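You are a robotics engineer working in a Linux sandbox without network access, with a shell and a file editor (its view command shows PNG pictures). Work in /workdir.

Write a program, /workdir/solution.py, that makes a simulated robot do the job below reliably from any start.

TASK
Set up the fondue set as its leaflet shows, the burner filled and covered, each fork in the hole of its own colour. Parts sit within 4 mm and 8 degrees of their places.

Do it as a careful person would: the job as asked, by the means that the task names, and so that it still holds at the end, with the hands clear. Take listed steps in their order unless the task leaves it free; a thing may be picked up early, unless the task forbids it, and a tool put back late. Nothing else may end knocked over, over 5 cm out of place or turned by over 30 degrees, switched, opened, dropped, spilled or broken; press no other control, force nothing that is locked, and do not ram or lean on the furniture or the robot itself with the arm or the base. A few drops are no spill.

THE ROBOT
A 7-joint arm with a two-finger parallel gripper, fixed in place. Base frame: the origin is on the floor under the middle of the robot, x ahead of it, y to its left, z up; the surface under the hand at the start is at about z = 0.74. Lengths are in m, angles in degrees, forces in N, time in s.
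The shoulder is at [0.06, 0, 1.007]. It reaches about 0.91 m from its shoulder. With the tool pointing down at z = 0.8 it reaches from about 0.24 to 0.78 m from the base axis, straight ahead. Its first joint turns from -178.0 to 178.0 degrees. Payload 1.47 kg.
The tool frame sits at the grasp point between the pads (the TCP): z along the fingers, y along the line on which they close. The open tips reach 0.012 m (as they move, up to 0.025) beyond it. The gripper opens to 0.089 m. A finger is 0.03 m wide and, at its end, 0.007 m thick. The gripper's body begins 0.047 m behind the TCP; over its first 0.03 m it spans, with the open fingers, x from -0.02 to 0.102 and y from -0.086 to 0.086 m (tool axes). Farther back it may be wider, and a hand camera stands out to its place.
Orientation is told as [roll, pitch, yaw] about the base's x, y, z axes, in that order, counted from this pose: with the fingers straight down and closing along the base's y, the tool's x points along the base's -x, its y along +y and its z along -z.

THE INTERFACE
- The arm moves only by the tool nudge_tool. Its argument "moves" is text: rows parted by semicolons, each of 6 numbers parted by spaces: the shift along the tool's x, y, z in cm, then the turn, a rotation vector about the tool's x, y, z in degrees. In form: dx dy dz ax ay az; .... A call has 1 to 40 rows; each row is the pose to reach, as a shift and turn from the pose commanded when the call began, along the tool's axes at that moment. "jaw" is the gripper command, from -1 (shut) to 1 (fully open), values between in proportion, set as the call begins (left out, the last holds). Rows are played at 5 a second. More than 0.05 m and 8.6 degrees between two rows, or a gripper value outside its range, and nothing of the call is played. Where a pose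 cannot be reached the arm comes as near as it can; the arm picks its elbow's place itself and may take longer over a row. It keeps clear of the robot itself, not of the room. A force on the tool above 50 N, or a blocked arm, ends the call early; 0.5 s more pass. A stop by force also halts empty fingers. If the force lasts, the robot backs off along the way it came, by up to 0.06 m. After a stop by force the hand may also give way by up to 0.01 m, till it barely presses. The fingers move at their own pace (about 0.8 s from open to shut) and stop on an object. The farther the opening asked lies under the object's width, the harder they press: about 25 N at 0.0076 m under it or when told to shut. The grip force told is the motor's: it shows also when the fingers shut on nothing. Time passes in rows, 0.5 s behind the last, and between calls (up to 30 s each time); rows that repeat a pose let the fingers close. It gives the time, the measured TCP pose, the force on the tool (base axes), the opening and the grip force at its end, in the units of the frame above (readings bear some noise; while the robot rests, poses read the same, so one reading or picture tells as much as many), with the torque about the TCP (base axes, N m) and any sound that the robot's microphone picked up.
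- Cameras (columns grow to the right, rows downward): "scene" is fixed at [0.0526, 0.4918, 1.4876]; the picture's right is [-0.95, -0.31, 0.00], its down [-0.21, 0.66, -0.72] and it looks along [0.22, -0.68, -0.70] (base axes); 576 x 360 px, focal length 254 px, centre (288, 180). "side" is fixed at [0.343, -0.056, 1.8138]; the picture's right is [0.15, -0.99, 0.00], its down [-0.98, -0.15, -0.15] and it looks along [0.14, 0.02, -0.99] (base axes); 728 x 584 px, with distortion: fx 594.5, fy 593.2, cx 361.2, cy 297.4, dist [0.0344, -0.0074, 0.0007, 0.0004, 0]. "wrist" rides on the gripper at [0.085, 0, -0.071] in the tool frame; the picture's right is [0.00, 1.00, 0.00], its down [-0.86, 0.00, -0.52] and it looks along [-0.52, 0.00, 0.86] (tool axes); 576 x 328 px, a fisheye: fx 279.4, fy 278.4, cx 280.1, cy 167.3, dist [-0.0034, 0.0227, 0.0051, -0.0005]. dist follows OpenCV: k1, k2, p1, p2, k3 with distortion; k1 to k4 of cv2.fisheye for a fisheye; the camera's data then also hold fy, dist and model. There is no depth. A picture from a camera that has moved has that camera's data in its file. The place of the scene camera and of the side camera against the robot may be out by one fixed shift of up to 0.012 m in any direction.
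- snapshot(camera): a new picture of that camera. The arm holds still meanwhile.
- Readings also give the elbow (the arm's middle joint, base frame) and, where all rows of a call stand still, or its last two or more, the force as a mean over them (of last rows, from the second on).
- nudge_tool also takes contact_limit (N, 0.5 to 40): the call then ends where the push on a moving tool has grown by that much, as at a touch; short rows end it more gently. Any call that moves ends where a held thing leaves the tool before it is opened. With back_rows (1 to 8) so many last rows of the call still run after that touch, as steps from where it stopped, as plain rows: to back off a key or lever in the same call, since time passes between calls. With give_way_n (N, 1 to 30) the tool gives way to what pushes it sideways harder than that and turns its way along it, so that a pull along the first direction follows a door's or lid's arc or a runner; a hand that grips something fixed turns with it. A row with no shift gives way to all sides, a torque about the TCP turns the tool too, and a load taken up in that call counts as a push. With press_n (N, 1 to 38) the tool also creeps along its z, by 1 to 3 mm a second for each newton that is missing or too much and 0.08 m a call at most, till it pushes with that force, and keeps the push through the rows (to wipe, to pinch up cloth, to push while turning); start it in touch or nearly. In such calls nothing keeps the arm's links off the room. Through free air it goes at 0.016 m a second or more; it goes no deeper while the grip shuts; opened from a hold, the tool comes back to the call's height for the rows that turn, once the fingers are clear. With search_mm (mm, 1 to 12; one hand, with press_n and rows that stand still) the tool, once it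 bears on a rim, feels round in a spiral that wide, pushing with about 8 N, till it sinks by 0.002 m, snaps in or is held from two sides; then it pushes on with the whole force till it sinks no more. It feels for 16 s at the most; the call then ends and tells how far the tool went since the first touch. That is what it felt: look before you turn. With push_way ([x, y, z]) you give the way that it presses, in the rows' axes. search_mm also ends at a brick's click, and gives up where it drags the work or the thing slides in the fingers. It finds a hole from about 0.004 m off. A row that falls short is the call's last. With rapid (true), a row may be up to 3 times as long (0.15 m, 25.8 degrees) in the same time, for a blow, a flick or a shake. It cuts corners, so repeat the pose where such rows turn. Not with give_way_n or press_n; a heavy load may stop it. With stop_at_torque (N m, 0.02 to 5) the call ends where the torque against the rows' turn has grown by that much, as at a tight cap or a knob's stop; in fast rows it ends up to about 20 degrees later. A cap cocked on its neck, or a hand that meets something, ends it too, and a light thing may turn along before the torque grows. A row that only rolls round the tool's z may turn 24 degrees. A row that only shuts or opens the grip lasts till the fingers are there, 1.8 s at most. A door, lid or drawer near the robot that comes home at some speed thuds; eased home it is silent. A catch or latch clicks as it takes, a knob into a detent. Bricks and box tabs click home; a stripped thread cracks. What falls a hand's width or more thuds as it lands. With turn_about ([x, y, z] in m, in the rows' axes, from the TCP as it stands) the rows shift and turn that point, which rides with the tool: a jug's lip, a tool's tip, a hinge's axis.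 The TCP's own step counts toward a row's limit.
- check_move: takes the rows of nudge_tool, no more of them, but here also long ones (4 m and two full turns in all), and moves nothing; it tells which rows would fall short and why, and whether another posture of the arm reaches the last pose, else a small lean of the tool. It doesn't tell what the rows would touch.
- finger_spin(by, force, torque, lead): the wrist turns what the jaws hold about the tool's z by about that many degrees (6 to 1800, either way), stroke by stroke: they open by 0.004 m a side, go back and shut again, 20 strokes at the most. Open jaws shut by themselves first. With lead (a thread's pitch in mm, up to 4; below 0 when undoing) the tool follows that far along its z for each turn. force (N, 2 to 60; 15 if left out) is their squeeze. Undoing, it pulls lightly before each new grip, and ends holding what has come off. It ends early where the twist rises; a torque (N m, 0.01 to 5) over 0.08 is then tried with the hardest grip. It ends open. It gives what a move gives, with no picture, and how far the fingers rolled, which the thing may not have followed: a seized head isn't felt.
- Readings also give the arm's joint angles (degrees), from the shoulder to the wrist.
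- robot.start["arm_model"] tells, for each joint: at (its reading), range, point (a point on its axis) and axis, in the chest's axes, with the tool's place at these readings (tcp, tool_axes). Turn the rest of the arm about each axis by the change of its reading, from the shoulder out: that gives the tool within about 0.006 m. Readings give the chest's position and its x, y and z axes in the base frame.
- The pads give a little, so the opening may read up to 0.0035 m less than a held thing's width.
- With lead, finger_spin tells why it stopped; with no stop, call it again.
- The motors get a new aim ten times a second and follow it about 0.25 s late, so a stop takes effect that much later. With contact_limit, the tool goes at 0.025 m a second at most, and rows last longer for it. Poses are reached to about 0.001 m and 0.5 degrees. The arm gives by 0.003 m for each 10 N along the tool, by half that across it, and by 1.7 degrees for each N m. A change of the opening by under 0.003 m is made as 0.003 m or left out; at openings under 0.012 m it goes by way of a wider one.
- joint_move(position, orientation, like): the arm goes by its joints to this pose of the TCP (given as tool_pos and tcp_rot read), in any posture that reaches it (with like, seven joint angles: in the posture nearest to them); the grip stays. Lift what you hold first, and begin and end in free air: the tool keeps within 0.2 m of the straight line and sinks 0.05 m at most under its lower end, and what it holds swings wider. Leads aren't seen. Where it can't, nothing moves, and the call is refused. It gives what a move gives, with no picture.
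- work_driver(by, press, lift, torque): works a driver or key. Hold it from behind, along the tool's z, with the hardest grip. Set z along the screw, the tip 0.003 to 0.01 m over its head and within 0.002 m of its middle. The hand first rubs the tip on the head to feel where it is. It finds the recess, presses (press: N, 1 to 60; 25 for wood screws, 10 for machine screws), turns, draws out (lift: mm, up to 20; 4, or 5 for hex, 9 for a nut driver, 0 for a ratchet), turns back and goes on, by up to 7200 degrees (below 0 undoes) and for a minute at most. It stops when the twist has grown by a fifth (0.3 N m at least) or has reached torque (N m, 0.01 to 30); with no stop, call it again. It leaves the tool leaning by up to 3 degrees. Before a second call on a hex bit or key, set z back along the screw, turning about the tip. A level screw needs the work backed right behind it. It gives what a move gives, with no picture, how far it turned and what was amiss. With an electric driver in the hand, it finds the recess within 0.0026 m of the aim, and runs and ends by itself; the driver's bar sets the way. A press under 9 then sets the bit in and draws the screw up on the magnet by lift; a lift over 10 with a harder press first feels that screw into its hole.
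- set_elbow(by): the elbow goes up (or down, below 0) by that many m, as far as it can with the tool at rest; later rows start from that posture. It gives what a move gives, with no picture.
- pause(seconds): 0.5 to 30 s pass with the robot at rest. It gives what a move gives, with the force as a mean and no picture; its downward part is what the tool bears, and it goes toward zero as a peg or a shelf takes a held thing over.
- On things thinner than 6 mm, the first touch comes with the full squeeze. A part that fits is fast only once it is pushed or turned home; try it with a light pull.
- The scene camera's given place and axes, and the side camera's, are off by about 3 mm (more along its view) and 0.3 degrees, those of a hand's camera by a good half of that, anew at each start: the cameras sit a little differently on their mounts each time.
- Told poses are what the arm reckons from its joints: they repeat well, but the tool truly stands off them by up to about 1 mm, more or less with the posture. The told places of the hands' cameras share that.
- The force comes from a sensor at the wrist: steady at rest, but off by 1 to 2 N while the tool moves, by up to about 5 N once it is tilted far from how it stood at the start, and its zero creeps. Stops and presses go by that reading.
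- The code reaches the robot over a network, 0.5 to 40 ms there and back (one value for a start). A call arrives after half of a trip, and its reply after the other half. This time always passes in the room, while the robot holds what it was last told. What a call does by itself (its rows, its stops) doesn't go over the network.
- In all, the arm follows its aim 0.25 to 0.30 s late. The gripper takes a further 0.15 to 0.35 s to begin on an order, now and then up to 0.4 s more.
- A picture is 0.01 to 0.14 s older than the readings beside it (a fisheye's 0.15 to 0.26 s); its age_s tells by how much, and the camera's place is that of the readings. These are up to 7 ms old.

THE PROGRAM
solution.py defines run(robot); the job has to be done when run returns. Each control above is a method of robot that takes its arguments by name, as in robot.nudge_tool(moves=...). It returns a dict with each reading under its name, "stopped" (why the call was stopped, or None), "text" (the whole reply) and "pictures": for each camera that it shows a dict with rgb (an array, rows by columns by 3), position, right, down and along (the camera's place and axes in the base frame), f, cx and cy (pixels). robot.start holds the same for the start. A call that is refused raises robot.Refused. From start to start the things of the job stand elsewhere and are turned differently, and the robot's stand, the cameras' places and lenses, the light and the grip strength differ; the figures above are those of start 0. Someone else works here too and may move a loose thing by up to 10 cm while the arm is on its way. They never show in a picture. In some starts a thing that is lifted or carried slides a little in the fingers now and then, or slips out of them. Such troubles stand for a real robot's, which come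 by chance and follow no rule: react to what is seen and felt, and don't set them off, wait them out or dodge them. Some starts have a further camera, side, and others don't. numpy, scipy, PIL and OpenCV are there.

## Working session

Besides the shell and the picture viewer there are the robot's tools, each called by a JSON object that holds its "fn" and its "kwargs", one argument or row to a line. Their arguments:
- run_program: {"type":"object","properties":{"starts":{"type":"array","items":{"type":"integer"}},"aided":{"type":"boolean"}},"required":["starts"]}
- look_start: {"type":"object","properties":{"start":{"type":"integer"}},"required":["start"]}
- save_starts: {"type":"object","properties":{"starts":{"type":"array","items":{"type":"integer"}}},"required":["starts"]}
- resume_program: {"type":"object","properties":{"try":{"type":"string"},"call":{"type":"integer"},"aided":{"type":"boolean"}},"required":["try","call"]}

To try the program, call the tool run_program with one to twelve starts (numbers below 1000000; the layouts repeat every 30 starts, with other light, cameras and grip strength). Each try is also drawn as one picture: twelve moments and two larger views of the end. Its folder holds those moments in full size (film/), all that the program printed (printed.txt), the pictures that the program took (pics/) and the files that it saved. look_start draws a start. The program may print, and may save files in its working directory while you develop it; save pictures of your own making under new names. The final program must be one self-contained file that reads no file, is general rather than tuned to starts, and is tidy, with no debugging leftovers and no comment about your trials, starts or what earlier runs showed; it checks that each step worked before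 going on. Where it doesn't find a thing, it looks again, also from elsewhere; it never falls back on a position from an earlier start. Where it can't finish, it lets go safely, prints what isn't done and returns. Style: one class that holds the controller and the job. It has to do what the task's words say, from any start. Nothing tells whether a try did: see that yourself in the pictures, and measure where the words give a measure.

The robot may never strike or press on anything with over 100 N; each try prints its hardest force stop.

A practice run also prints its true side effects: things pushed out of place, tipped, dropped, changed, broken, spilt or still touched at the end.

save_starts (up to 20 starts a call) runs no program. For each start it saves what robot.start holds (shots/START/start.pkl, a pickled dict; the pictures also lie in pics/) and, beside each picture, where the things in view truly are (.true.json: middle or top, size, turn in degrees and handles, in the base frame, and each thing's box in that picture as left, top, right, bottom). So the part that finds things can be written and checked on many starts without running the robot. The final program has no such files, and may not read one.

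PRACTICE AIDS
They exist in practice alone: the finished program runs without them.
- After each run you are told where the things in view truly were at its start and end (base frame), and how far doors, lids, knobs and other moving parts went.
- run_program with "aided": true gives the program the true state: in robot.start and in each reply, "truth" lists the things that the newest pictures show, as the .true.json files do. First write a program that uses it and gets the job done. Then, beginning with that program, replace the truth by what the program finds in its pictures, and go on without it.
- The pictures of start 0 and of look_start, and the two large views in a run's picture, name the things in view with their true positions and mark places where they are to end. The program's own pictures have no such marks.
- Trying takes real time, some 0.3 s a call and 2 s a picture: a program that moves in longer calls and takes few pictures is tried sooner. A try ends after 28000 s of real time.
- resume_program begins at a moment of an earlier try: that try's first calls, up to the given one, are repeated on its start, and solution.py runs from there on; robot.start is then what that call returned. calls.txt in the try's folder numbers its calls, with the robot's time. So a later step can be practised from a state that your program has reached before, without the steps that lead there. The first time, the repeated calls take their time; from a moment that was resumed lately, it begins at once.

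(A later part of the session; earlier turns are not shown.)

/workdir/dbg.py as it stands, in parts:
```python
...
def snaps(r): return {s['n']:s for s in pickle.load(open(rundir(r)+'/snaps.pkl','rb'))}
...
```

```bash
cd /workdir && sed -n 300,600p src/e_job.py
```

```text
        under, plate = self.parts.get(part.on, self.plate).pose, self.plate.pose
        off = plate[:2, 3] - under[:2, 3]
        centre = under[:2, 3] + off * pull / max(length(off), pull)
        position = np.r_[centre, plate[2, 3]] + spin(heading(under)) @ part.seat
        return frame(position, spin(heading(plate) + np.arange(0, 360, part.period)))

    def judge(self, part, tools, opening, rise, own=()):
        """A cost for working at each of these tool poses with the fingers at an opening; infinite where it can't be done."""
        things, costs = self.things(part), np.full(len(tools), np.inf)
        joints, fine = posture(self.arm, tools, things)
        fine &= clearance(tools, hand_points(part.hold.width), self.ground, 0.002) > 0.001
        fine[fine] &= posture(self.arm, raised(tools[fine], rise), easy=False)[1]
        if own:
            fine[fine] &= clearance(tools[fine], hand_points(opening), own, 0.002) > 0.0008
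        things = self.things(part, *self.ground)
        gaps = np.minimum(*(clearance(tools[fine], hand_points(w), things, 0.012) for w in (opening, part.hold.width)))
        costs[fine] = np.where(gaps > 0.001, (0.012 - gaps) ** 2 * 1e5, np.inf)
        return costs + 0.04 * lean(tools[:, :3, :3] @ DOWN) + (joints[:, 6] / 130) ** 4 + 0.004 * abs(joints[:, 6]), joints

    def grip_options(self, part, pose):
        """The ways to take a part that has this pose, each with its cost, opening and the wrist's roll."""
        hold, tools = part.hold, pose @ part.hold.grips
        usable = np.flatnonzero((lean(tools[:, :3, :3] @ DOWN) < 58) & (abs(tools[:, 2, 1]) < 0.6))
        usable = usable[posture(self.arm, over(part, pose, tools[usable]), easy=False)[1]]
        blind = hidden(middle(part.shape, pose, 1.8), raised(tools[usable], 0.04), self.things(part))
        cramped = ~posture(self.arm, raised(tools[usable], 0.14), easy=False)[1]
        handicaps, options = hold.costs[usable] + 4 * blind + 3 * cramped, {}
        for extra, opening in enumerate([*hold.openings, hold.width + 0.006]):
            costs, joints = self.judge(part, tools[usable], opening, max(part.depth + 0.02, 0.06),
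                                       [Record(shape=part.shape, pose=pose)])
            costs += handicaps + 3 * extra + 0.003 * abs(joints[:, 6] - self.joints[6])
            for cost, i, roll in zip(costs, usable, joints[:, 6]):
                if cost < (options[i].cost if i in options else np.inf):
                    options[i] = Record(cost=cost, pose=pose, index=i, opening=opening, roll=roll)
        return list(options.values())

    def rests(self, part, tilt):
        """Poses in which a part may be laid down at this tilt, at two roomy places on the board; a rod's top toward the robot."""
        spots = carry(self.plate.pose, grid(np.arange(-0.06, 0.16, 0.015), np.arange(-0.31, 0.32, 0.015), [0]))
        scores = clearance(frame(spots), 0.008 * UP[None], self.things(part, *self.ground[1:]), 0.1)
        scores -= 0.03 * length(spots - part.pose[:3, 3])
        first = spots[scores.argmax()]
        second = spots[(scores * (length(spots - first) > 0.08)).argmax()]
        ways, spins = grid(np.arange(-60, 61, 30) if part.shape.slender else np.arange(0, 360, 30),
                           np.arange(0, 360 if tilt else 1, 30)).T
        poses = frame(rotation=spin(ways) @ spin(-tilt, [0, 1, 0]) @ spin(spins)) @ frame(-UP * part.shape.height / 2)
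        poses = raised(poses, -carry(poses, part.shape.skin)[..., 2].min(1))
        return np.concatenate([frame(spot) @ poses for spot in (first, second)])

    def best_grip(self, part, options, goals):
        """Of the ways to take a part, the one that best serves to bring it to one of these poses, and that pose."""
        least, best, options = np.inf, (None, None), sorted(options, key=lambda option: option.cost)
        for some in (options[first:first + 24] for first in range(0, len(options), 24)):
            costs, indices, rolls = map(np.array, zip(*((o.cost, o.index, o.roll) for o in some)))
            if costs[0] + 2 > least:
                break
            ends = goals @ part.hold.grips[indices, None]
            i, j = np.nonzero((abs(ends[..., 2, 1]) < 0.1) & (lean(ends[..., :3, :3] @ DOWN) < 61 + 30 * part.shape.slender))
            extra, joints = self.judge(part, ends[i, j], part.hold.openings[-1], part.depth + 0.02)
            totals = costs[i] + extra + 0.005 * abs(joints[:, 6] - rolls[i])
            if totals.min(initial=np.inf) < least:
                least, best = totals.min(), (some[i[totals.argmin()]], goals[j[totals.argmin()]])
        return best

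    def choose_grip(self, part):
        """A grip (tool pose in the part's frame, opening) that serves both to take a part and to set it up.

        Failing that, one to lay it down at a roomy place and as upright as can be; the pose for that comes third.
        """
        shape, poses, fallen = part.shape, [part.pose], lean(part.pose) > 45
        if fallen:
            part.period = shape.period or 15
            poses += [flipped(shape, part.pose)] * (shape is LEG)
        if part.period == 15:
            poses = [pose @ frame(rotation=spin(np.degrees(np.arctan2(pose[2, 1], pose[2, 0]))
                                                if 2 < lean(pose) < 178 else -heading(pose))) for pose in poses]
        for hold in part.holds[1:] if fallen and not shape.slender else part.holds:
            part.hold = hold
            options = [option for pose in poses for option in self.grip_options(part, pose)]
            for tilt in hold.tilts:
                goals = raised(self.seat(part), part.slack) if tilt is None else self.rests(part, tilt)
                option, goal = self.best_grip(part, options, goals)
                if option:
                    part.pose, part.closing = option.pose, hold.grips[option.index, :3, 1]
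                    return hold.grips[option.index], option.opening, None if tilt is None else goal
        raise RuntimeError("there is no room to grip it")

    def choose_seat(self, part):
        """Of the poses in which the held part is set up, the handiest."""
        seats = self.seat(part)
        costs, joints = self.judge(part, raised(seats, part.slack) @ np.linalg.inv(self.in_hand), part.hold.openings[-1],
                                   part.depth + 0.02)
        if costs.min() == np.inf:
            raise RuntimeError("it sits too badly in the fingers")
        return seats[(costs + 0.02 * abs(joints[:, 6] - self.joints[6])).argmin()]

    # ------------------------------------------------------------ the steps

    def approach(self, part):
        """Brings the open hand just over a part, following it if it is moved; gives the grip and any detour."""
        for _ in range(5):
            self.locate(part)
            grip, opening, rest = self.choose_grip(part)
            planned = middle(part.shape, part.pose)
            if abs(self.width - opening) > 0.002:
                self.set_jaw(opening)
            high = raised(over(part, part.pose, part.pose @ grip), np.array([0.06, 0.03, 0]))
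            self.travel(high[posture(self.arm, high, easy=False)[1].argmax()])
            for near in (False, True):
                if near:
                    self.move(over(part, part.pose, part.pose @ grip), step=0.01)
                self.look_around(part)
                room = clearance(part.pose @ grip, hand_points(opening), self.things(part, *self.ground))
                if not part.sure or length(middle(part.shape, part.pose) - planned) > 0.006 or room < 0:
                    break
            else:
                return grip, rest
        raise RuntimeError("it does not stay where it was seen")

    def pick(self, part):
        """Takes a part up; tells the pose in which it has to be laid down first, if it can't be set up as it is held."""
        grip, rest = self.approach(part)
        tool = part.pose @ grip
        self.move(over(part, part.pose, tool))
        if self.feel(tool) > 0.0025:
            raise RuntimeError("the fingers met something")
        opening = self.width
        self.set_jaw(0)
        if not -0.003 < self.width - part.hold.width < (0.007 if part.shape is POT else 0.003):
            self.set_jaw(opening)
            raise RuntimeError("the grip missed")
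        part.origin, self.held, self.in_hand = part.pose, part, np.linalg.inv(grip)
        self.move(raised(self.aim, 0.016), step=0.006)
        return rest

    def lay_down(self, rest):
        tool = rest @ np.linalg.inv(self.in_hand)
        self.travel(raised(tool, 0.022))
        self.feel(raised(tool, -0.008))
        self.let_go()

    def plain_spot(self, part):
        """A tool pose nearby from which the held part shows against bare wood or table."""
        points = carry(self.in_hand, part.shape.skin)
        sights = points[::len(points) // 10 + 1] - EYE
        rays = EYE + np.multiply.outer(np.arange(0.1, 0.6, 0.02), sights / length(sights)[:, None]).reshape(-1, 3)
        far, angle = grid([0.06, 0.1, 0.14, 0.18], np.arange(0, 360, 20)).T
        tools, things = frame(polar(far, angle, 0.015)) @ self.aim, self.things(part, *self.ground[1:])
        room = clearance(tools, np.vstack([points, hand_points(self.width)]), things, 0.02)
        scores = clearance(tools, rays, things, 0.02) + 3 * room - 0.03 * far + posture(self.arm, tools, things)[1]
        return tools[scores.argmax()]

    def gauge(self, part, doubt):
        """Measures where the held part's support stands and how the part sits in the fingers, twice if in doubt."""
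        view, under = self.look(), self.parts.get(part.on, self.plate)
        if part.shape is POT and self.load < 2.5:
            self.held = None
            raise RuntimeError("it no longer hangs in the fingers")
        pose, others = in_grip(part.shape, self.in_hand, [riding(view)]), self.things(under)
        if quality(under.shape, under.pose, [view], others)[1] > 0.8:
            under.pose = fit(under.shape, under.pose, [view], others, STEADY)
            if under is not self.plate and quality(under.shape, under.pose, [view], others, tinted=False)[0] < 0.3:
                under.pose = settle(under.shape, under.pose, [view], others, STEADY, LEVEL)[0]
        if doubt or length(((self.tool @ pose) - part.pose)[:2, 3]) > 0.0025:
            self.travel(self.plain_spot(part))
            pose = in_grip(part.shape, self.in_hand, [riding(view), riding(self.look())])
        self.in_hand, part.pose = pose, self.tool @ pose

    def place(self, part, target):
        """Carries the held part over the pose that target() tells, and feels it in."""
        hover = part.depth + 0.017
        self.travel(raised(target(), hover) @ np.linalg.inv(self.in_hand))
        for attempt, (along, across) in enumerate(np.array(FEELING) / 1000):
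            if not (along or across):
                self.gauge(part, doubt=attempt > 0)
                aim = target() @ np.linalg.inv(self.in_hand)
                if length(raised(aim, hover)[:3, 3] - self.tool[:3, 3]) > 0.025:
                    self.travel(raised(aim, hover))
            goal = frame(along * np.cross(aim[:3, 1], UP) + across * aim[:3, 1]) @ aim
            self.move(raised(goal, hover), step=0.01)
            self.move(raised(goal, part.depth + 0.006), step=0.004)
            self.feel(raised(goal, part.lowest))
            short = self.tool[2, 3] - goal[2, 3]
            if -0.006 < short < part.slack:
                self.move(raised(goal, short + 0.0003))
                return
            self.move(raised(goal, hover), step=0.01)
        raise RuntimeError("it does not go in")

    def centre(self, part):
        """With a part seated and still held, draws it and its support to the plate's axis if they stand off it."""
        shift = (self.seat(part, pull=1) - self.seat(part))[0, :3, 3]
        if length(shift) > 0.001 and not part.shape.slender:
            under = self.parts[part.on]
            self.move(frame(shift) @ self.aim, step=0.001)
            under.pose = frame(shift) @ under.pose

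    def let_go(self):
        """Opens the fingers and draws them up clear of the part."""
        part, self.held = self.held, None
        self.set_jaw(part.hold.openings[-1])
        top = carry(part.pose, part.shape.skin)[:, 2].max()
        self.move(raised(self.aim, top + 0.04 - self.tool[2, 3]), step=0.008)
        part.since, part.sure = self.shots, False

    def check(self, part, tolerance):
        """Looks whether a part sits in its seat, from a second side if the first leaves doubt."""
        seats = self.seat(part, pull=0.0007 if part.shape.slender else 1)
        seat = seats[abs(wrap(heading(seats) - heading(part.pose))).argmin()]
        high = raised(self.aim, np.array([0.05, 0.025]))
        for stop in high[posture(self.arm, high)[1]][:1]:
            self.move(stop)
        views, others = [self.look()], self.things(part)
        for _ in range(2):
            pose = settle(part.shape, seat, views, others, LEVEL, LEVEL)[0]
            mark = quality(part.shape, pose, views, others, tinted=False)[0]
            if mark > 0.35 and length(pose[:3, 3] - seat[:3, 3]) < tolerance and abs(wrap(heading(pose) - heading(seat))) < 5:
                part.pose, part.placed = pose, True
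                return
            if len(views) == 1:
                views.append(self.look_at(middle(part.shape, seat), 0.22, 180 + 70 * np.sign(self.joints[6])))
        raise RuntimeError("it does not sit in its place")

    def recover(self, part):
        """After a step went wrong: puts back what is held, and draws the hand up."""
        if self.held:
            try:
                self.place(part, lambda: part.origin)
            except RuntimeError as trouble:
                print(f"{part.name}: while putting it back, {trouble}")
                for _ in range(8):
                    if not self.held or self.feel(raised(self.aim, -0.04)) > 0.002:
                        break
        if self.held:
            self.let_go()
        self.set_jaw(max(self.width, part.hold.openings[-1]))
        if clearance(self.tool, hand_points(self.width), self.things()) < 0.025:
            self.play(between(self.aim, raised(self.aim, 0.05), 0.01)[1:])
        part.since, part.sure = self.shots, False

    def set_up(self, part):
        for attempt in range(10):
            try:
                rest = self.pick(part)
                if rest is not None:
                    self.lay_down(rest)
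                    continue
                self.place(part, lambda: self.choose_seat(part))
                self.centre(part)
                self.let_go()
                self.check(part, 0.0027 if attempt < 3 else 0.0036)
                return
            except (RuntimeError, self.robot.Refused) as trouble:
                print(f"{part.name}: {trouble}")
                self.recover(part)
                part.hold.costs += 2 * (part.hold.grips[:, :3, 1] @ part.closing > 0.9)
        raise RuntimeError(f"{part.name}: it could not be set up")

    def run(self):
        try:
            self.survey()
            for part in self.parts.values():
                self.set_up(part)
            print("The fondue set is set up.")
        except (RuntimeError, LookupError, self.robot.Refused) as trouble:
            print(f"Stopped: {trouble}. Not done: {', '.join(p.name for p in self.parts.values() if not p.placed)}.")


def run(robot):
    FondueJob(robot).run()
```

```bash
cd /workdir && cat devrun.py dbg.py crop.py t_r.py ev.sh build.sh; ls runs | tail -20
```

```text
"""Development wrapper: runs src/*.py with logging."""
import glob as _g, json, pickle, os, sys, time, traceback
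for _f in sorted(_g.glob('/workdir/src/*.py')): exec(compile(open(_f).read(),_f,'exec'))
np.set_printoptions(precision=1,suppress=True,linewidth=200)
MAP={'burner cup':'burner cup','fuel gel':'fuel gel insert','collar':'brass burner collar','snuffer':'snuffer','pot ring':'iron pot ring','pot':'fondue pot','fork ring':'fork ring'}
def tname(n): return MAP.get(n) or ('iron leg' if n.startswith('leg') else n.replace(' fork',' fondue fork'))
LOG=None
def log(*a):
    print(*a,file=LOG,flush=True)
class Spy:
    def __init__(s,robot): s.r=robot; s.start=robot.start; s.Refused=robot.Refused; s.n=0; s.t=0; s.truth=[]; s.job=None; s.snaps=[]
    def __getattr__(s,name):
        f=getattr(s.r,name)
        def call(**k):
            s.n+=1
            try: o=f(**k)
            except s.Refused as e:
                log(f'   #{s.n} {name} REFUSED {e}'); raise
            if 'truth' in o and name=='snapshot':
                t=o['truth']; s.truth=t if isinstance(t,list) else t['things']
            if name=='snapshot':
                j=s.job; log(f'   #{s.n} snap')
                s.snaps.append(dict(n=s.n,camera=k.get('camera'),tool=j.tool,width=j.width,mount=j.mount,truth=s.truth,held=j.held and j.held.name,in_hand=j.in_hand,plate=j.plate.pose,
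                    parts={n:(p.pose,p.sure,p.placed) for n,p in j.parts.items()},furniture=[f.pose for f in j.furniture]))
            else:
                s.t=o['t']; ex={a:(round(b,3) if isinstance(b,float) else b) for a,b in k.items() if a not in('moves','position','orientation','like')}
                snd=[l for l in o['text'].split('\n') if 'sound' in l.lower() or 'heard' in l.lower()]
                log(f'   #{s.n} t{o["t"]:.0f} {name[:5]}',k.get('moves','').count(';')+1,ex or '',np.array(o['tool_pos'])*1000,np.array(o['tcp_rot']),'w%.1f'%(1000*o['width']),'F',np.array(o['ft_force']),'J3 %.0f J7 %.0f'%(o['joint angles'][2],o['joint angles'][6]),o['stopped'] or '',*snd)
            return o
        return call
def desc(part):
    if part.pose is None: return 'none'
    return '%s l%.0f h%.0f'%(middle(part.shape,part.pose)*1000,lean(part.pose),heading(part.pose))
_settle=settle
def settle(*a,**k):
    r=_settle(*a,**k); MARK.append(round(float(r[1]),2)); return r
MARK=[]
_quality=quality
def quality(*a,**k):
    r=_quality(*a,**k)
    if k.get('tinted')==False and r[1]>0.5: MARK.append('e%.2f'%r[0])
    return r
class Dev(FondueJob):
    def err(s,part):
        T=[t for t in s.robot.truth if t['name']==tname(part.name)]
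        if not T or part.pose is None: return ''
        c=middle(part.shape,part.pose); t=min(T,key=lambda t:length(c-t['centre'])); e=(c-t['centre'])*1000
        return 'ERR %s tilt %d yaw %d'%(e,t['tilt'],t['yaw'])
    def travel(s,goal):
        if not hasattr(s,'rng'): s.rng=np.random.default_rng([CFG.get('seed',0),int(abs(s.robot.start['joint angles'][0])*10),int(s.robot.start['pictures']['wrist']['rgb'].sum()%9973)]); s.done=set()
        p=s.held; f=None
        if p and p.name not in s.done:
            s.done.add(p.name); D=CFG.get('drop',{})
            if p.name in D: f=D[p.name]
            elif ' fork' not in p.name and s.rng.random()<CFG.get('random',0): f=max(0,s.rng.uniform(-.3,1))
            elif ' fork' in p.name and s.rng.random()<CFG.get('forks',0): f=max(0,s.rng.uniform(-.3,1))
        if f is not None:
            st=s.route(goal)
            if st[0,2,3]>s.tool[2,3]+.001: s.move(st[0],step=.015)
            k=int((len(st)-1)*f)
            if k: s.follow(st[:k+1])
            s.held=None; s.play([*st[k:k+5]]+[st[min(k+4,len(st)-1)]],jaw=float(min(1,(p.hold.width+.016)/.0445-1))); p.pose=s.tool@s.in_hand; log(' TEST DROP %.2f'%f)
            raise RuntimeError('drop %.1f'%f)
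        return FondueJob.travel(s,goal)
    def tumble(s,p):
        rng=s.rng; H=float(CFG.get('height',.05))
        for _ in range(60):
            spot=s.on_board(*rng.uniform([-.06,-.3],[.17,.3])) if rng.random()<.6 else s.on_board(*polar(rng.uniform(.03,.1),rng.uniform(0,360))[:2])
            R=spin(rng.uniform(60,300))@DOWN@spin(rng.uniform(*CFG.get('pitch',(55,80))),[0,1,0]); T=frame(rotation=R)
            if R[2,0]<0: R=R@spin(-2*lean(frame(rotation=R@DOWN)),[0,1,0]); T=frame(rotation=R)
            pose=T@s.in_hand; c=middle(p.shape,pose); low=carry(pose,p.shape.skin)[:,2].min()
            T=frame(np.r_[spot[:2]-c[:2],spot[2]-low+rng.uniform(.6,1.4)*H+.015])@T
            pts=np.vstack([hand_points(p.hold.width+.02),carry(s.in_hand,p.shape.skin)])
            below=raised(T@s.in_hand,np.array([0,-.03,-.06,-.09]))
            if posture(s.arm,T,s.things(p))[1] and clearance(T,pts,s.things(p))>.012 and clearance(below,p.shape.skin,[t for t in s.things(p,*s.ground) if not getattr(t,'placed',0)]).min()>.025:
                try: FondueJob.travel(s,T)
                except RuntimeError:
                    if not s.held: raise
                    continue
                s.held=None; s.set_jaw(min(.089,p.hold.width+.025)); log(' TEST TUMBLE',p.name); return
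        raise RuntimeError('no tumble')
    def collect(s):
        s.survey(); s.travel(s.aim)
        for n in CFG['collect']:
            p=s.parts[n]
            try:
                s.pick(p); s.done.add(n); s.tumble(p); s.move(raised(s.aim,.04)); s.look_at(middle(p.shape,p.pose),.3,180)
                T=[t for t in s.robot.truth if t['name']==tname(n)]
                if not T: print(n,'lost'); p.pose=None; continue
                t=min(T,key=lambda t:length(middle(p.shape,p.pose)-t['centre'])); c=np.array(t['centre']); p.pose=frame(c-UP*p.shape.height/2); p.sure=False
                for yaw,far in ((60,.24),(300,.24),(130,.18)): s.look_at(c,far,yaw)
                log(' SAMPLE',n,s.robot.n); print(n,t['tilt'],end='; ')
            except RuntimeError as e:
                print(n,e,end='; '); s.held=None; s.recover(p)
    def run(s):
        if CFG.get('collect'): return s.collect()
        if CFG.get('upset'):
            plain=s.set_up
            def upset(p):
                s.travel(s.aim)
                if p.name in CFG['upset']:
                    keep=p.holds; goals=[90] if s.rng.random()<CFG.get('side',.4) and p.name!='snuffer' else [90,180] if p.name!='snuffer' else [100]
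                    try:
                        for g in goals:
                            h=Record(**{**vars(keep[-1 if len(keep)<2 else 1]),'tilts':[g] if g<180 else [180,165,150,135]}); p.holds=[h,h]
                            s.lay_down(s.pick(p)); s.locate(p); log(' SAMPLE',p.name,s.robot.n); print(p.name,'upset',g,s.err(p),'l%.0f'%lean(p.pose))
                    except RuntimeError as e: print('upset',p.name,e); s.recover(p)
                    p.holds=keep
                plain(p)
            s.set_up=upset
        if CFG.get('only'):
            base0=s.set_up; s.set_up=lambda p: base0(p) if p.name in CFG['only'] else None
        if CFG.get('noforks'):
            base=s.set_up; s.set_up=lambda p: None if ' fork' in p.name else base(p)
        FondueJob.run(s)
CFG=json.load(open('/workdir/cfg.json'))
_in_grip=in_grip
def in_grip(shape,pose,views):
    n=len(MARK); r=_in_grip(shape,pose,views); d=np.linalg.inv(pose)@r; del MARK[n+1:]
    MARK.append('%s'%((r[:3,3]-pose[:3,3])*1000)+'%.0f q%.2f'%(lean(d),_quality(shape,r,views,[],False)[0]))
    return r
def wrapm(name):
    base=getattr(FondueJob,name)
    def m(s,*a,**k):
        part=a[0] if a and hasattr(a[0],'name') else None; t0=time.process_time(); MARK.clear()
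        if name in BIG: log(f'{name} {part.name if part else ""} ...')
        try: r=base(s,*a,**k)
        except (RuntimeError,LookupError) as e:
            log(f' {name} !! {e}',MARK); raise
        extra=''
        if name=='choose_grip': extra='pitch %.0f open %.0f'%(lean(r[0]@frame(rotation=DOWN)),r[1]*1000)+(' hold %d rest %s l%.0f'%([h is part.hold for h in part.holds].index(True),r[2][:3,3]*1000,lean(r[2])) if r[2] is not None else '')
        if name=='feel': extra='left %.1f'%(r*1000)
        if name=='gauge' and s.held: extra='in hand %s'%(s.in_hand[:3,3]*1000)
        if name=='find': extra=str(r)
        log(f' {name}',part.name+' '+desc(part)+' '+s.err(part) if part else '',extra,' '.join(map(str,MARK)),'%.1fs'%(time.process_time()-t0)); MARK.clear()
        return r
    setattr(Dev,name,m)
BIG=('set_up','pick','place','recover','survey','let_go','lay_down')
for n in BIG+('find','look_around','choose_grip','inspect','gauge','check','feel','calibrate','centre'):
    if hasattr(FondueJob,n): wrapm(n)
def run(robot):
    global LOG
    LOG=open('events.txt','w'); spy=Spy(robot); job=Dev(spy); spy.job=job; t0=time.process_time()
    try: job.run()
    except Exception: traceback.print_exc(file=LOG); print(traceback.format_exc()[-700:])
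    finally:
        try: verdict(robot,job)
        except Exception as e: print('verdict',repr(e))
        pickle.dump(spy.snaps,open('snaps.pkl','wb')); print('calls',spy.n,'pics',len(spy.snaps),'t',spy.t,'cpu %.0f'%(time.process_time()-t0),'MB',__import__('resource').getrusage(0).ru_maxrss//1024)

def verdict(robot,job):
    if 'truth' not in robot.start: return
    T={}
    for cam in ('wrist','scene'):
        t=robot.snapshot(camera=cam)['truth']; t=t if isinstance(t,list) else t['things']
        for x in t: T[x['name']+str(x['centre'])]=x
    y0=round(job.plate.pose[1,3]/.005)*.005; y0=job.plate.pose[1,3] if 'y0' not in globals() else y0
    t=robot.start['truth']; t=t if isinstance(t,list) else t['things']
    for x in t:
        if x['name']=='red fondue fork': y0=x['centre'][1]+.18
    Z={'burner cup':773,'fuel gel':780,'collar':790,'snuffer':809,'pot ring':857,'pot':889,'fork ring':929}; out=[]; worst=0
    for n,p in job.parts.items():
        if not p.placed: continue
        want=np.array([550+1000*p.seat[0]+10*(n=='pot ring'),1000*(y0+p.seat[1]),Z.get(n,812 if 'leg' in n else 934)])
        c=[x for x in T.values() if x['name']==tname(n)]
        if not c: out.append(n+'?'); continue
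        x=min(c,key=lambda x:length(np.array(x['centre'])*1000-want)); e=np.array(x['centre'])*1000-want
        yaw=abs(wrap(x['yaw']+90,p.shape.period)) if p.shape.period else 0; worst=max(worst,length(e))
        if length(e)>2.4 or x['tilt']>3 or yaw>3: out.append('%s %s t%d y%d'%(n,e.round(),x['tilt'],yaw))
    print('worst %.1f'%worst,'; '.join(out))
from lib import *
MAP={'burner cup':'burner cup','fuel gel':'fuel gel insert','collar':'brass burner collar','snuffer':'snuffer','pot ring':'iron pot ring','pot':'fondue pot','fork ring':'fork ring'}
def tname(n): return MAP.get(n) or ('iron leg' if n.startswith('leg') else n.replace(' fork',' fondue fork'))
PARTS={p.name:p for p in make_parts()}
def rundir(r): return sorted(glob.glob(f'/workdir/runs/{r}*'))[0]
def snaps(r): return {s['n']:s for s in pickle.load(open(rundir(r)+'/snaps.pkl','rb'))}
def view(r,n,S=None,mount=None):
    S=S or snaps(r); s=S[n]; f=sorted(glob.glob(rundir(r)+'/pics/*_wrist.png'),key=lambda f:int(os.path.basename(f).split('_')[0]))[1+sorted(S).index(n)]; pic=geo.load(f)
    m=S[max(S)]['mount'] if mount is None else mount; m=m if length(m[:3,3])>.05 else frame(np.array([.0851,0,-.0707])@CAM[:3,:3])@m
    v=make_view(pic,s['tool'],s['width'],m); v.rgb=pic['rgb']; v.snap=s; v.n=n; return v
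def things(s,but=()):
    T=[Record(shape=PLATE,pose=s['plate'],name='plate')]+[Record(shape=sh,pose=p,name='f') for sh,p in zip((LEAFLET,RACK,HOLDER),s['furniture'])]
    return T+[Record(shape=PARTS[n].shape,pose=p[0],name=n) for n,p in s['parts'].items() if p[0] is not None and n not in but]
if __name__=='__main__':
    r=sys.argv[1]; S=snaps(r); ims=[]; k=float(os.environ.get('K',1.3))
    for n in map(int,sys.argv[2:]):
        v=view(r,n,S); T=things(v.snap)
        im=overlay(v,[(t.shape,t.pose) for t in T if t.name!='f'] if not os.environ.get('RAW') else [],k=k); cv2.putText(im,str(n),(5,20),0,0.7,(0,255,255),2); ims.append(im)
    sheet(ims,int(os.environ.get('C',2)))
# crop.py run:n:part ... : enlarged crops round the true place of a part (O=1 overlays the estimate)
from dbg import *
ims=[]
for a in sys.argv[1:]:
    r,n,name=a.split(':'); n=int(n); v=view(r,n); p=v.snap['parts'][name][0]; sh=PARTS[name].shape
    T=[t for t in v.snap['truth'] if t['name']==tname(name)]; c=np.array(min(T,key=lambda t:length(middle(sh,p)-t['centre']))['centre']) if T else middle(sh,p)
    u=project(v,c); h=int(os.environ.get('H',50)); k=150/h
    im=overlay(v,[(sh,p)] if os.environ.get('O') else [],k=k)
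    ims.append(cv2.putText(cv2.getRectSubPix(im,(300,300),(float(u[0]*k),float(u[1]*k))),r[-2:]+':'+str(n),(3,14),0,.5,(0,255,255),1))
sheet(ims,int(os.environ.get('C',5)))
from dbg import *
from t_plan import world,teleport
def at_snap(r,n):
    S=snaps(r); s=S[n]; j=world(int(rundir(r).split('start')[1])%30); j.plate.pose=s['plate']
    for f,p in zip(j.furniture,s['furniture']): f.pose=p
    for k,(p,sure,placed) in s['parts'].items(): q=j.parts[k]; q.pose,q.sure,q.placed=p,sure,placed
    teleport(j,s['tool'],s['width']); return j
if __name__=='__main__':
    j=at_snap('020_start13',660); print(j.joints); j.joints[6]=66
    p=j.parts['red fork']; g,o=j.choose_grip(p); goal=raised(p.pose@g,.11); j.width=o
    print(posture(j.arm,goal))
    twist = bearing(goal) - bearing(j.tool) - posture(j.arm, goal)[0][6] + j.joints[6]; print(twist)
    for e in (1,2,.5):
        P=between(j.aim,goal,.025,twist,e); J,f=posture(j.arm,P,j.things(),easy=False); print(np.c_[J,f].round(0)[::2] if e==1 else f*1)
#!/bin/bash
# ev.sh run from to : compact event log
grep -v '^   #.*nudge [0-9]*  [^s]*$' runs/$1*/events.txt | grep -v -E "jaw|snap$|^ (pick|let_go|set_up|place|survey) [^!]|^(pick|let_go|place) " | sed -E 's/stopped in row ([0-9]+): the force on the tool changed.*/TOUCH \1/; s/nudge ([0-9]+) .*contact_limit.: ([0-9.]+).? /feel\1 /; s/ +/ /g' | cut -c1-${W:-150} | sed -n "${2:-1},${3:-\$}p"
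#!/bin/sh
cd /workdir; cat src/0_head.py src/a_geom.py src/b_shapes.py src/c_vision.py src/d_plan.py src/e_job.py > solution.py; python3 -c "import ast;ast.parse(open('solution.py').read())"; wc -l solution.py
028_start60
028_start61
028_start62
028_start64
028_start66
028_start67
029_start100
029_start101
029_start102
029_start103
030_start70
030_start71
030_start72
030_start73
031_start46
031_start49
031_start50
031_start54
031_start55
031_start57
```

```bash
cd /workdir && export OMP_NUM_THREADS=1 && for r in 031_start46 031_start57; do echo == $r; grep -n -E "TEST DROP|find|inspect|!!" runs/$r/events.txt | tail -22 | cut -c1-170; done; cat lib.py | head -40; sed -n 1,40p t_plan.py
```

```text
== 031_start46
484: inspect leg 1 [528.1  83.5 803.9] l59 h142 ERR [-62.9 -63.5  -7.1] tilt 0 yaw -113   10.7s
489: find leg 1 [619.9 109.1 851.6] l0 h-30 ERR [ 28.9 -37.9  40.6] tilt 0 yaw -113 False 0.22 0.19 0.16 0.19 0.19 0.02 0.05 0.05 19.9s
493: find leg 1 [ 477.3 -323.2  747.5] l90 h87 ERR [-113.7 -470.2  -63.5] tilt 0 yaw -113 True 0.16 0.15 0.24 0.19 0.22 0.16 0.08 0.08 19.2s
506: find leg 1 [ 477.3 -323.2  747.5] l90 h87 ERR [-113.7 -470.2  -63.5] tilt 0 yaw -113 False 0.2 0.22 0.23 0.19 0.12 0.09 0.15 0.07 0.12 9.4s
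507: inspect leg 1 [ 477.3 -323.2  747.5] l90 h87 ERR [-113.7 -470.2  -63.5] tilt 0 yaw -113   10.1s
511: find leg 1 [596.3 343.5 771.4] l90 h-34 ERR [116.3  18.5 -33.6] tilt 0 yaw -90 True 0.27 0.15 0.23 0.26 0.26 0.27 0.13 0.14 17.0s
524: find leg 1 [596.3 343.5 771.4] l90 h-34 ERR [116.3  18.5 -33.6] tilt 0 yaw -90 False 0.16 0.15 0.17 0.16 0.16 0.15 0.08 0.04 0.07 10.0s
525: inspect leg 1 [596.3 343.5 771.4] l90 h-34 ERR [116.3  18.5 -33.6] tilt 0 yaw -90   10.9s
529: find leg 1 [804.6 340.2 824. ] l69 h-21 ERR [213.6 193.2  13. ] tilt 0 yaw -113 True 0.06 0.1 0.23 0.19 0.18 0.15 0.03 0.07 16.6s
543: find leg 1 [804.6 340.2 824. ] l69 h-21 ERR [213.6 193.2  13. ] tilt 0 yaw -113 False 0.11 0.15 0.06 0.13 0.06 0.08 0.08 0.02 0.09 9.2s
544: inspect leg 1 [804.6 340.2 824. ] l69 h-21 ERR [213.6 193.2  13. ] tilt 0 yaw -113   13.2s
549: find leg 1 [ 530.5 -271.2  747.5] l90 h-5 ERR [ -60.5 -418.2  -63.5] tilt 0 yaw -113 True 0.12 0.16 0.14 0.18 0.13 0.26 0.02 0.08 17.4s
564: find leg 1 [ 530.5 -271.2  747.5] l90 h-5 ERR [ -60.5 -418.2  -63.5] tilt 0 yaw -113 False 0.15 0.19 0.02 0.08 0.14 0.16 0.16 0.11 0.08 9.3s
565: inspect leg 1 [ 530.5 -271.2  747.5] l90 h-5 ERR [ -60.5 -418.2  -63.5] tilt 0 yaw -113   10.4s
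570: find leg 1 [ 533.4 -360.   747.5] l90 h180 ERR [ -57.6 -507.   -63.5] tilt 0 yaw -113 True 0.28 0.23 0.09 0.12 0.25 0.19 0.06 0.08 17.2s
585: find leg 1 [ 533.4 -360.   747.5] l90 h180 ERR [ -57.6 -507.   -63.5] tilt 0 yaw -113 False 0.15 0.12 0.07 0.11 0.15 0.01 0.17 6.8s
586: inspect leg 1 [ 533.4 -360.   747.5] l90 h180 ERR [ -57.6 -507.   -63.5] tilt 0 yaw -113   7.8s
590: find leg 1 [582.5 365.7 774.1] l104 h168 ERR [102.5  -9.3 -30.9] tilt 0 yaw -90 True 0.14 0.29 0.37 0.11 0.35 0.33 0.1 0.17 14.0s
603: find leg 1 [582.5 365.7 774.1] l104 h168 ERR [102.5  -9.3 -30.9] tilt 0 yaw -90 False 0.21 0.14 0.18 0.16 0.16 0.19 0.23 0.04 0.26 9.2s
604: inspect leg 1 [582.5 365.7 774.1] l104 h168 ERR [102.5  -9.3 -30.9] tilt 0 yaw -90   10.1s
605: pick !! leg 1: it was not found []
606: set_up !! leg 1: it was not found []
== 031_start57
401: find snuffer [ 510.5 -198.3  764. ] l0 h0 ERR [-1.5 -0.3  0. ] tilt 0 yaw -20 True 0.69 0.17 0.22 0.13 0.36 0.17 0.68 0.04 0.01 4.1s
402: inspect snuffer [ 510.5 -198.3  764. ] l0 h0 ERR [-1.5 -0.3  0. ] tilt 0 yaw -20   4.6s
464: TEST DROP 0.25
465: place !! drop 0.2 []
475: find leg 1 [535.3 281.6 771.6] l90 h105 ERR [ 23.3  42.6 -30.4] tilt 0 yaw -100 True 0.22 0.22 0.08 0.2 0.26 0.18 0.09 0.17 0.15 3.5s
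488: find leg 1 [535.3 281.6 771.6] l90 h105 ERR [ 23.3  42.6 -30.4] tilt 0 yaw -100 False 0.21 0.22 0.16 0.17 0.11 0.14 0.17 0.18 0.13 7.2s
489: inspect leg 1 [535.3 281.6 771.6] l90 h105 ERR [ 23.3  42.6 -30.4] tilt 0 yaw -100   8.0s
494: find leg 1 [573.8 163.7 845.7] l0 h-30 ERR [ 61.8 -75.3  43.7] tilt 0 yaw -100 False 0.19 0.2 0.14 0.18 0.13 0.19 0.03 0.17 0.07 10.1s
499: find leg 1 [573.8 163.7 845.7] l0 h-30 ERR [ 61.8 -75.3  43.7] tilt 0 yaw -100 False 0.22 0.2 0.14 0.15 0.18 0.19 0.04 0.14 0.06 10.5s
504: find leg 1 [573.8 163.7 845.7] l0 h-30 ERR [ 61.8 -75.3  43.7] tilt 0 yaw -100 False 0.2 0.2 0.15 0.15 0.14 0.15 0.14 0.06 16.9s
508: find leg 1 [ 474.7 -323.8  747.7] l90 h86 ERR [ -37.3 -562.8  -54.3] tilt 0 yaw -100 True 0.23 0.2 0.2 0.15 0.19 0.15 0.17 0.06 17.3s
521: find leg 1 [ 474.7 -323.8  747.7] l90 h86 ERR [ -37.3 -562.8  -54.3] tilt 0 yaw -100 False 0.17 0.06 0.15 0.06 0.12 0.15 0.08 6.8s
522: inspect leg 1 [ 474.7 -323.8  747.7] l90 h86 ERR [ -37.3 -562.8  -54.3] tilt 0 yaw -100   7.5s
526: find leg 1 [585.8 360.7 771.6] l90 h167 ERR [105.8 -14.3 -33.4] tilt 0 yaw -90 True 0.17 0.22 0.25 0.13 0.22 0.16 0.08 0.08 16.9s
539: find leg 1 [585.8 360.7 771.6] l90 h167 ERR [105.8 -14.3 -33.4] tilt 0 yaw -90 False 0.18 0.19 0.15 0.14 0.17 0.14 0.16 0.1 0.07 9.7s
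540: inspect leg 1 [585.8 360.7 771.6] l90 h167 ERR [105.8 -14.3 -33.4] tilt 0 yaw -90   10.5s
544: find leg 1 [573.8 163.7 845.7] l0 h-30 ERR [ 61.8 -75.3  43.7] tilt 0 yaw -100 False 0.09 0.0 0.13 0.18 0.12 0.19 0.11 0.07 17.2s
548: find leg 1 [573.8 163.7 845.7] l0 h-30 ERR [ 61.8 -75.3  43.7] tilt 0 yaw -100 False 0.08 0.13 0.15 0.05 0.19 0.0 0.11 0.07 17.6s
552: find leg 1 [573.8 163.7 845.7] l0 h-30 ERR [ 61.8 -75.3  43.7] tilt 0 yaw -100 False 0.15 0.08 0.21 0.14 0.05 0.16 0.07 0.2 17.3s
556: find leg 1 [573.8 163.7 845.7] l0 h-30 ERR [ 61.8 -75.3  43.7] tilt 0 yaw -100 False 0.15 0.21 0.14 0.13 0.16 0.18 0.08 0.2 17.2s
557: pick !! leg 1: it was not found []
558: set_up !! leg 1: it was not found []
import glob as _g, json, pickle, os, sys, time
for _f in sorted(_g.glob('/workdir/src/*.py')): exec(compile(open(_f).read(),_f,'exec'))
import glob, geo
np.set_printoptions(precision=4,suppress=True,linewidth=170)
CAM=frame([0.085,0,-0.071],Rotation.from_matrix(np.array([[0,1,0],[-0.8554,0,-0.5180],[-0.5180,0,0.8554]]).T).as_matrix())
def load_view(p,width=0.089,mount=np.eye(4)):
    pic=geo.load(p)
    told=frame(pic['position'],Rotation.from_matrix(np.array([pic['right'],pic['down'],pic['along']]).T).as_matrix())
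    v=make_view(pic,told@np.linalg.inv(CAM),width,frame(CAM[:3,3]@CAM[:3,:3])@mount); v.rgb=pic['rgb']; v.name=os.path.basename(p)[:3]; return v
def truth(s):
    T={}
    for f in glob.glob(f'/workdir/shots/{s%30}/pics/*.true.json'):
        for t in json.load(open(f))['things']:
            n=t['name']
            if n=='iron leg': n+='%.2f'%t['centre'][1]
            T.setdefault(n,t)
    return T
def overlay(v,items,k=2,gain=1.2,box=None,others=(),spots=False,skin=False):
    im=cv2.resize((255*(v.rgb[:,:,::-1]/255.)**(1/gain)).astype(np.uint8),None,fx=k,fy=k,interpolation=cv2.INTER_CUBIC)
    al=[]
    def dot(uv,c,r=14):
        for u in uv: cv2.circle(im,tuple(int(x) for x in ((u+0.5)*k-0.5)*16),r,c,-1,cv2.LINE_AA,4)
    for sh,pose in items:
        if not len(sh.edges) or skin:
            for b in sh.boxes:
                c=grid(*b.T)
                for i in range(8):
                    for j in range(i):
                        if bin(i^j).count('1')==1: dot(project(v,carry(pose,np.linspace(c[i],c[j],40))),(255,0,255),10)
            if not len(sh.edges): continue
        P,_=outline(v,sh,pose,others)
        al.append(project(v,carry(pose,sh.skin)))
        if len(P): dot(project(v,carry(pose,P[:,:3])),(0,255,0))
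        if spots: dot(project(v,carry(pose,sh.spots)),(0,0,255),20)
    if box and al:
        uv=np.vstack(al)*k; c=(uv.min(0)+uv.max(0))/2; h=max((uv.max(0)-uv.min(0)).max()/2*1.2,30*k); s=box/2/h
        im=cv2.warpAffine(im,np.array([[s,0,box/2-s*c[0]],[0,s,box/2-s*c[1]]]),(box,box),flags=cv2.INTER_AREA)
    elif box: im=cv2.resize(im,(box,box))
    return im
def sheet(ims,cols,out='/workdir/v/m.png'):
from lib import *
MAP={'burner cup':'burner cup','fuel gel':'fuel gel insert','collar':'brass burner collar','snuffer':'snuffer','pot ring':'iron pot ring','pot':'fondue pot','fork ring':'fork ring'}
def world(s,rng=None):
    st=pickle.load(open(f'shots/{s}/start.pkl','rb')); j=FondueJob(Record(start=st)); T=truth(s); y0=T['red fondue fork']['centre'][1]+0.18
    j.plate.pose=frame([.55,y0,.752]); j.ground+=[Record(shape=BOARD,pose=j.plate.pose),Record(shape=TABLE,pose=raised(j.plate.pose,-.012))]
    j.furniture=[Record(shape=LEAFLET,pose=frame([.795,y0,.745],spin(30,[0,1,0]))),Record(shape=RACK,pose=frame([.705,y0-.18,.756])),Record(shape=HOLDER,pose=frame([.48,y0+.215,.755]))]
    for n,p in j.parts.items():
        p.sure=True
        if n.startswith('leg'): p.pose=frame([.48,y0+.115+.05*int(n[-1]),.755]); continue
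        t=T[MAP.get(n) or n.replace(' fork',' fondue fork')]; c=np.array(t['centre'])
        if n=='pot ring': c[0]-=0.01
        R=spin(t['yaw']+90.)
        if t['tilt']>2:
            d=inside(j.plate.pose,c); out=np.array([max(0,d[0]-0.2)-max(0,-0.1-d[0]),max(0,d[1]-0.345),0]); out/=length(out)
            R=spin(float(t['tilt']),np.cross(UP,out))@R
            p.pose=frame(c-R[:,2]*p.shape.height/2,R)
        else: p.pose=frame([c[0],c[1],t['foot_top_z'][0]],R)
    return j
def teleport(j,tool,width):
    j.tool=j.aim=tool; j.width=width; j.joints=posture(j.arm,tool)[0]
    if j.held: j.held.pose=tool@j.in_hand
if __name__=='__main__':
  for s in map(int,sys.argv[1:]):
    j=world(s); teleport(j,j.viewpoint(j.on_board(.13,-.26,.008),.34,100,15),.089); out=[]; t0=time.time()
    for n,p in j.parts.items():
        try:
            g,o,rest=j.choose_grip(p); assert rest is None,n; tool=p.pose@g
            gap=clearance(tool,hand_points(o),j.things(p,*j.ground)); txt='%s %d/%d/%d'%(n[:4],lean(g@frame(rotation=DOWN)),o*1000,gap*1000)
            j.width=o; high=raised(tool,np.array([0.11,0.08,0.05])); j.route(high[posture(j.arm,high,easy=False)[1].argmax()])
            j.held=p; j.in_hand=np.linalg.inv(g); teleport(j,raised(tool,0.016),p.hold.width)
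            c=j.choose_seat(p); goal=raised(c,p.depth+0.017)@g; r=j.route(goal)
            txt+=' h%d'%(1000*((r@j.in_hand)[:,2,3].max()-.752))
            teleport(j,raised(goal,0.05),p.hold.openings[-1]); j.held=None; p.pose=c; p.placed=True
            out.append(txt)
        except RuntimeError as e:
            out.append('**%s %s**'%(n,e)); j.held=None; p.pose=j.seat(p)[0]
    print(s,'%.0fs'%(time.time()-t0),' | '.join(out),flush=True)
```

```bash
cd /workdir && export OMP_NUM_THREADS=1 && for r in 031_start46 031_start57; do echo == $r; grep -n -A14 -E "TEST DROP" runs/$r/events.txt | tail -16 | cut -c1-170; done
```

```text
== 031_start46
--
436: TEST DROP 0.78
437- place !! drop 0.8 []
438-recover leg 1 ...
439-   #269 t488 nudge 3 {'jaw': -0.263} [619.8 109.1 888.2] [   0.    -0.1 -165.2] w32.8 F [-0.1 -0.8 -0.1] J3 39 J7 10 
440-   #270 t490 nudge 6  [619.9 109.2 939.1] [   0.     0.  -165.2] w32.8 F [ 0.  -0.8 -0.1] J3 40 J7 8 
441- recover leg 1 [619.9 109.1 851.6] l0 h-30 ERR [ 139.9 -165.9   46.6] tilt 0 yaw -90   0.0s
442-pick leg 1 ...
443-   #271 t491 nudge 5  [ 635.6  109.1 1041.5] [  0.1  -0.1 180. ] w32.8 F [ 0.  -0.3  0. ] J3 37 J7 20 
444-   #272 t492 nudge 2  [ 635.6  109.1 1042. ] [   0.1   -0.1 -179.9] w32.8 F [-0.3 -0.2  0. ] J3 37 J7 20 
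445-   #273 snap
446- find leg 1 [619.9 109.1 851.6] l0 h-30 ERR [ 28.9 -37.9  40.6] tilt 0 yaw -113 False 0.22 0.21 0.17 0.06 0.17 0.2 0.04 0.09 0.13 2.4s
447-   #274 t498 nudge 13  [ 620.2   93.3 1042. ] [-0.1  0.1 89.6] w32.8 F [-0.1 -0.6 -0.4] J3 24 J7 105 
448-   #275 t499 nudge 2  [ 620.2   93.4 1041.8] [-0.1  0.2 89.8] w32.8 F [-0.2 -0.6 -0.3] J3 24 J7 105 
449-   #276 snap
450- find leg 1 [587.2 250.8 771.4] l90 h-166 ERR [ -3.8 103.8 -39.6] tilt 0 yaw -113 True 0.17 0.23 0.19 0.18 0.14 0.09 0.07 0.08 0.16 3.6s
== 031_start57
--
464: TEST DROP 0.25
465- place !! drop 0.2 []
466-recover leg 1 ...
467-   #285 t535 nudge 3 {'jaw': -0.263} [573.6 163.8 882.2] [  -0.1   -0.1 -165.2] w32.8 F [0.5 0.6 0.5] J3 58 J7 23 
468-   #286 t536 nudge 6  [573. 164. 933.] [  -0.1    0.  -165.2] w32.8 F [0.3 0.5 0.4] J3 60 J7 20 
469- recover leg 1 [573.8 163.7 845.7] l0 h-30 ERR [  93.8 -111.3   40.7] tilt 0 yaw -90   0.0s
470-pick leg 1 ...
471-   #287 t537 nudge 1  [573.1 164.1 944.3] [  -0.1    0.  -165.2] w32.8 F [0.3 0.6 0.4] J3 61 J7 19 
472-   #288 t539 nudge 5  [ 589.1  163.7 1035.9] [   0.     0.2 -179.7] w32.8 F [0.5 0.5 0.3] J3 59 J7 31 
473-   #289 t540 nudge 2  [ 589.2  163.6 1035.7] [   0.     0.2 -179.6] w32.8 F [0.4 0.6 0.3] J3 59 J7 30 
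474-   #290 snap
475- find leg 1 [535.3 281.6 771.6] l90 h105 ERR [ 23.3  42.6 -30.4] tilt 0 yaw -100 True 0.22 0.22 0.08 0.2 0.26 0.18 0.09 0.17 0.15 3.5s
476-   #291 t546 nudge 12  [543.7 252.9 903.2] [ -0.1 -14.9 105.4] w32.8 F [0.7 0.2 0.7] J3 48 J7 101 
477-   #292 t548 nudge 2  [543.3 252.7 903. ] [  0.  -14.9 105.4] w32.8 F [0.8 0.2 0.7] J3 48 J7 101 
478-   #293 snap
```

```bash
cd /workdir && export OMP_NUM_THREADS=1 && H=70 C=4 python3 crop.py "031_start46:273:leg 1" "031_start46:276:leg 1" "031_start57:290:leg 1" "031_start57:293:leg 1" && python3 - <<'E'
from dbg import *
for r,n in (('031_start46',273),('031_start57',290)):
    print([t for t in snaps(r)[n]['truth'] if t['name']=='iron leg'])
E
```

```text
[{'name': 'iron leg', 'centre': [0.48, 0.375, 0.805], 'size': [0.017, 0.017, 0.1], 'yaw': -90.0, 'tilt': 0, 'foot_top_z': [0.755, 0.855]}, {'name': 'iron leg', 'centre': [0.48, 0.325, 0.805], 'size': [0.017, 0.017, 0.1], 'yaw': -90.0, 'tilt': 0, 'foot_top_z': [0.755, 0.855]}, {'name': 'iron leg', 'centre': [0.591, 0.147, 0.811], 'size': [0.017, 0.017, 0.1], 'yaw': -113.0, 'tilt': 0, 'foot_top_z': [0.761, 0.861]}]
[{'name': 'iron leg', 'centre': [0.48, 0.375, 0.805], 'size': [0.017, 0.017, 0.1], 'yaw': -90.0, 'tilt': 0, 'foot_top_z': [0.755, 0.855]}, {'name': 'iron leg', 'centre': [0.48, 0.325, 0.805], 'size': [0.017, 0.017, 0.1], 'yaw': -90.0, 'tilt': 0, 'foot_top_z': [0.755, 0.855]}, {'name': 'iron leg', 'centre': [0.512, 0.239, 0.802], 'size': [0.017, 0.017, 0.1], 'yaw': -100.0, 'tilt': 0, 'foot_top_z': [0.752, 0.852]}]
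```

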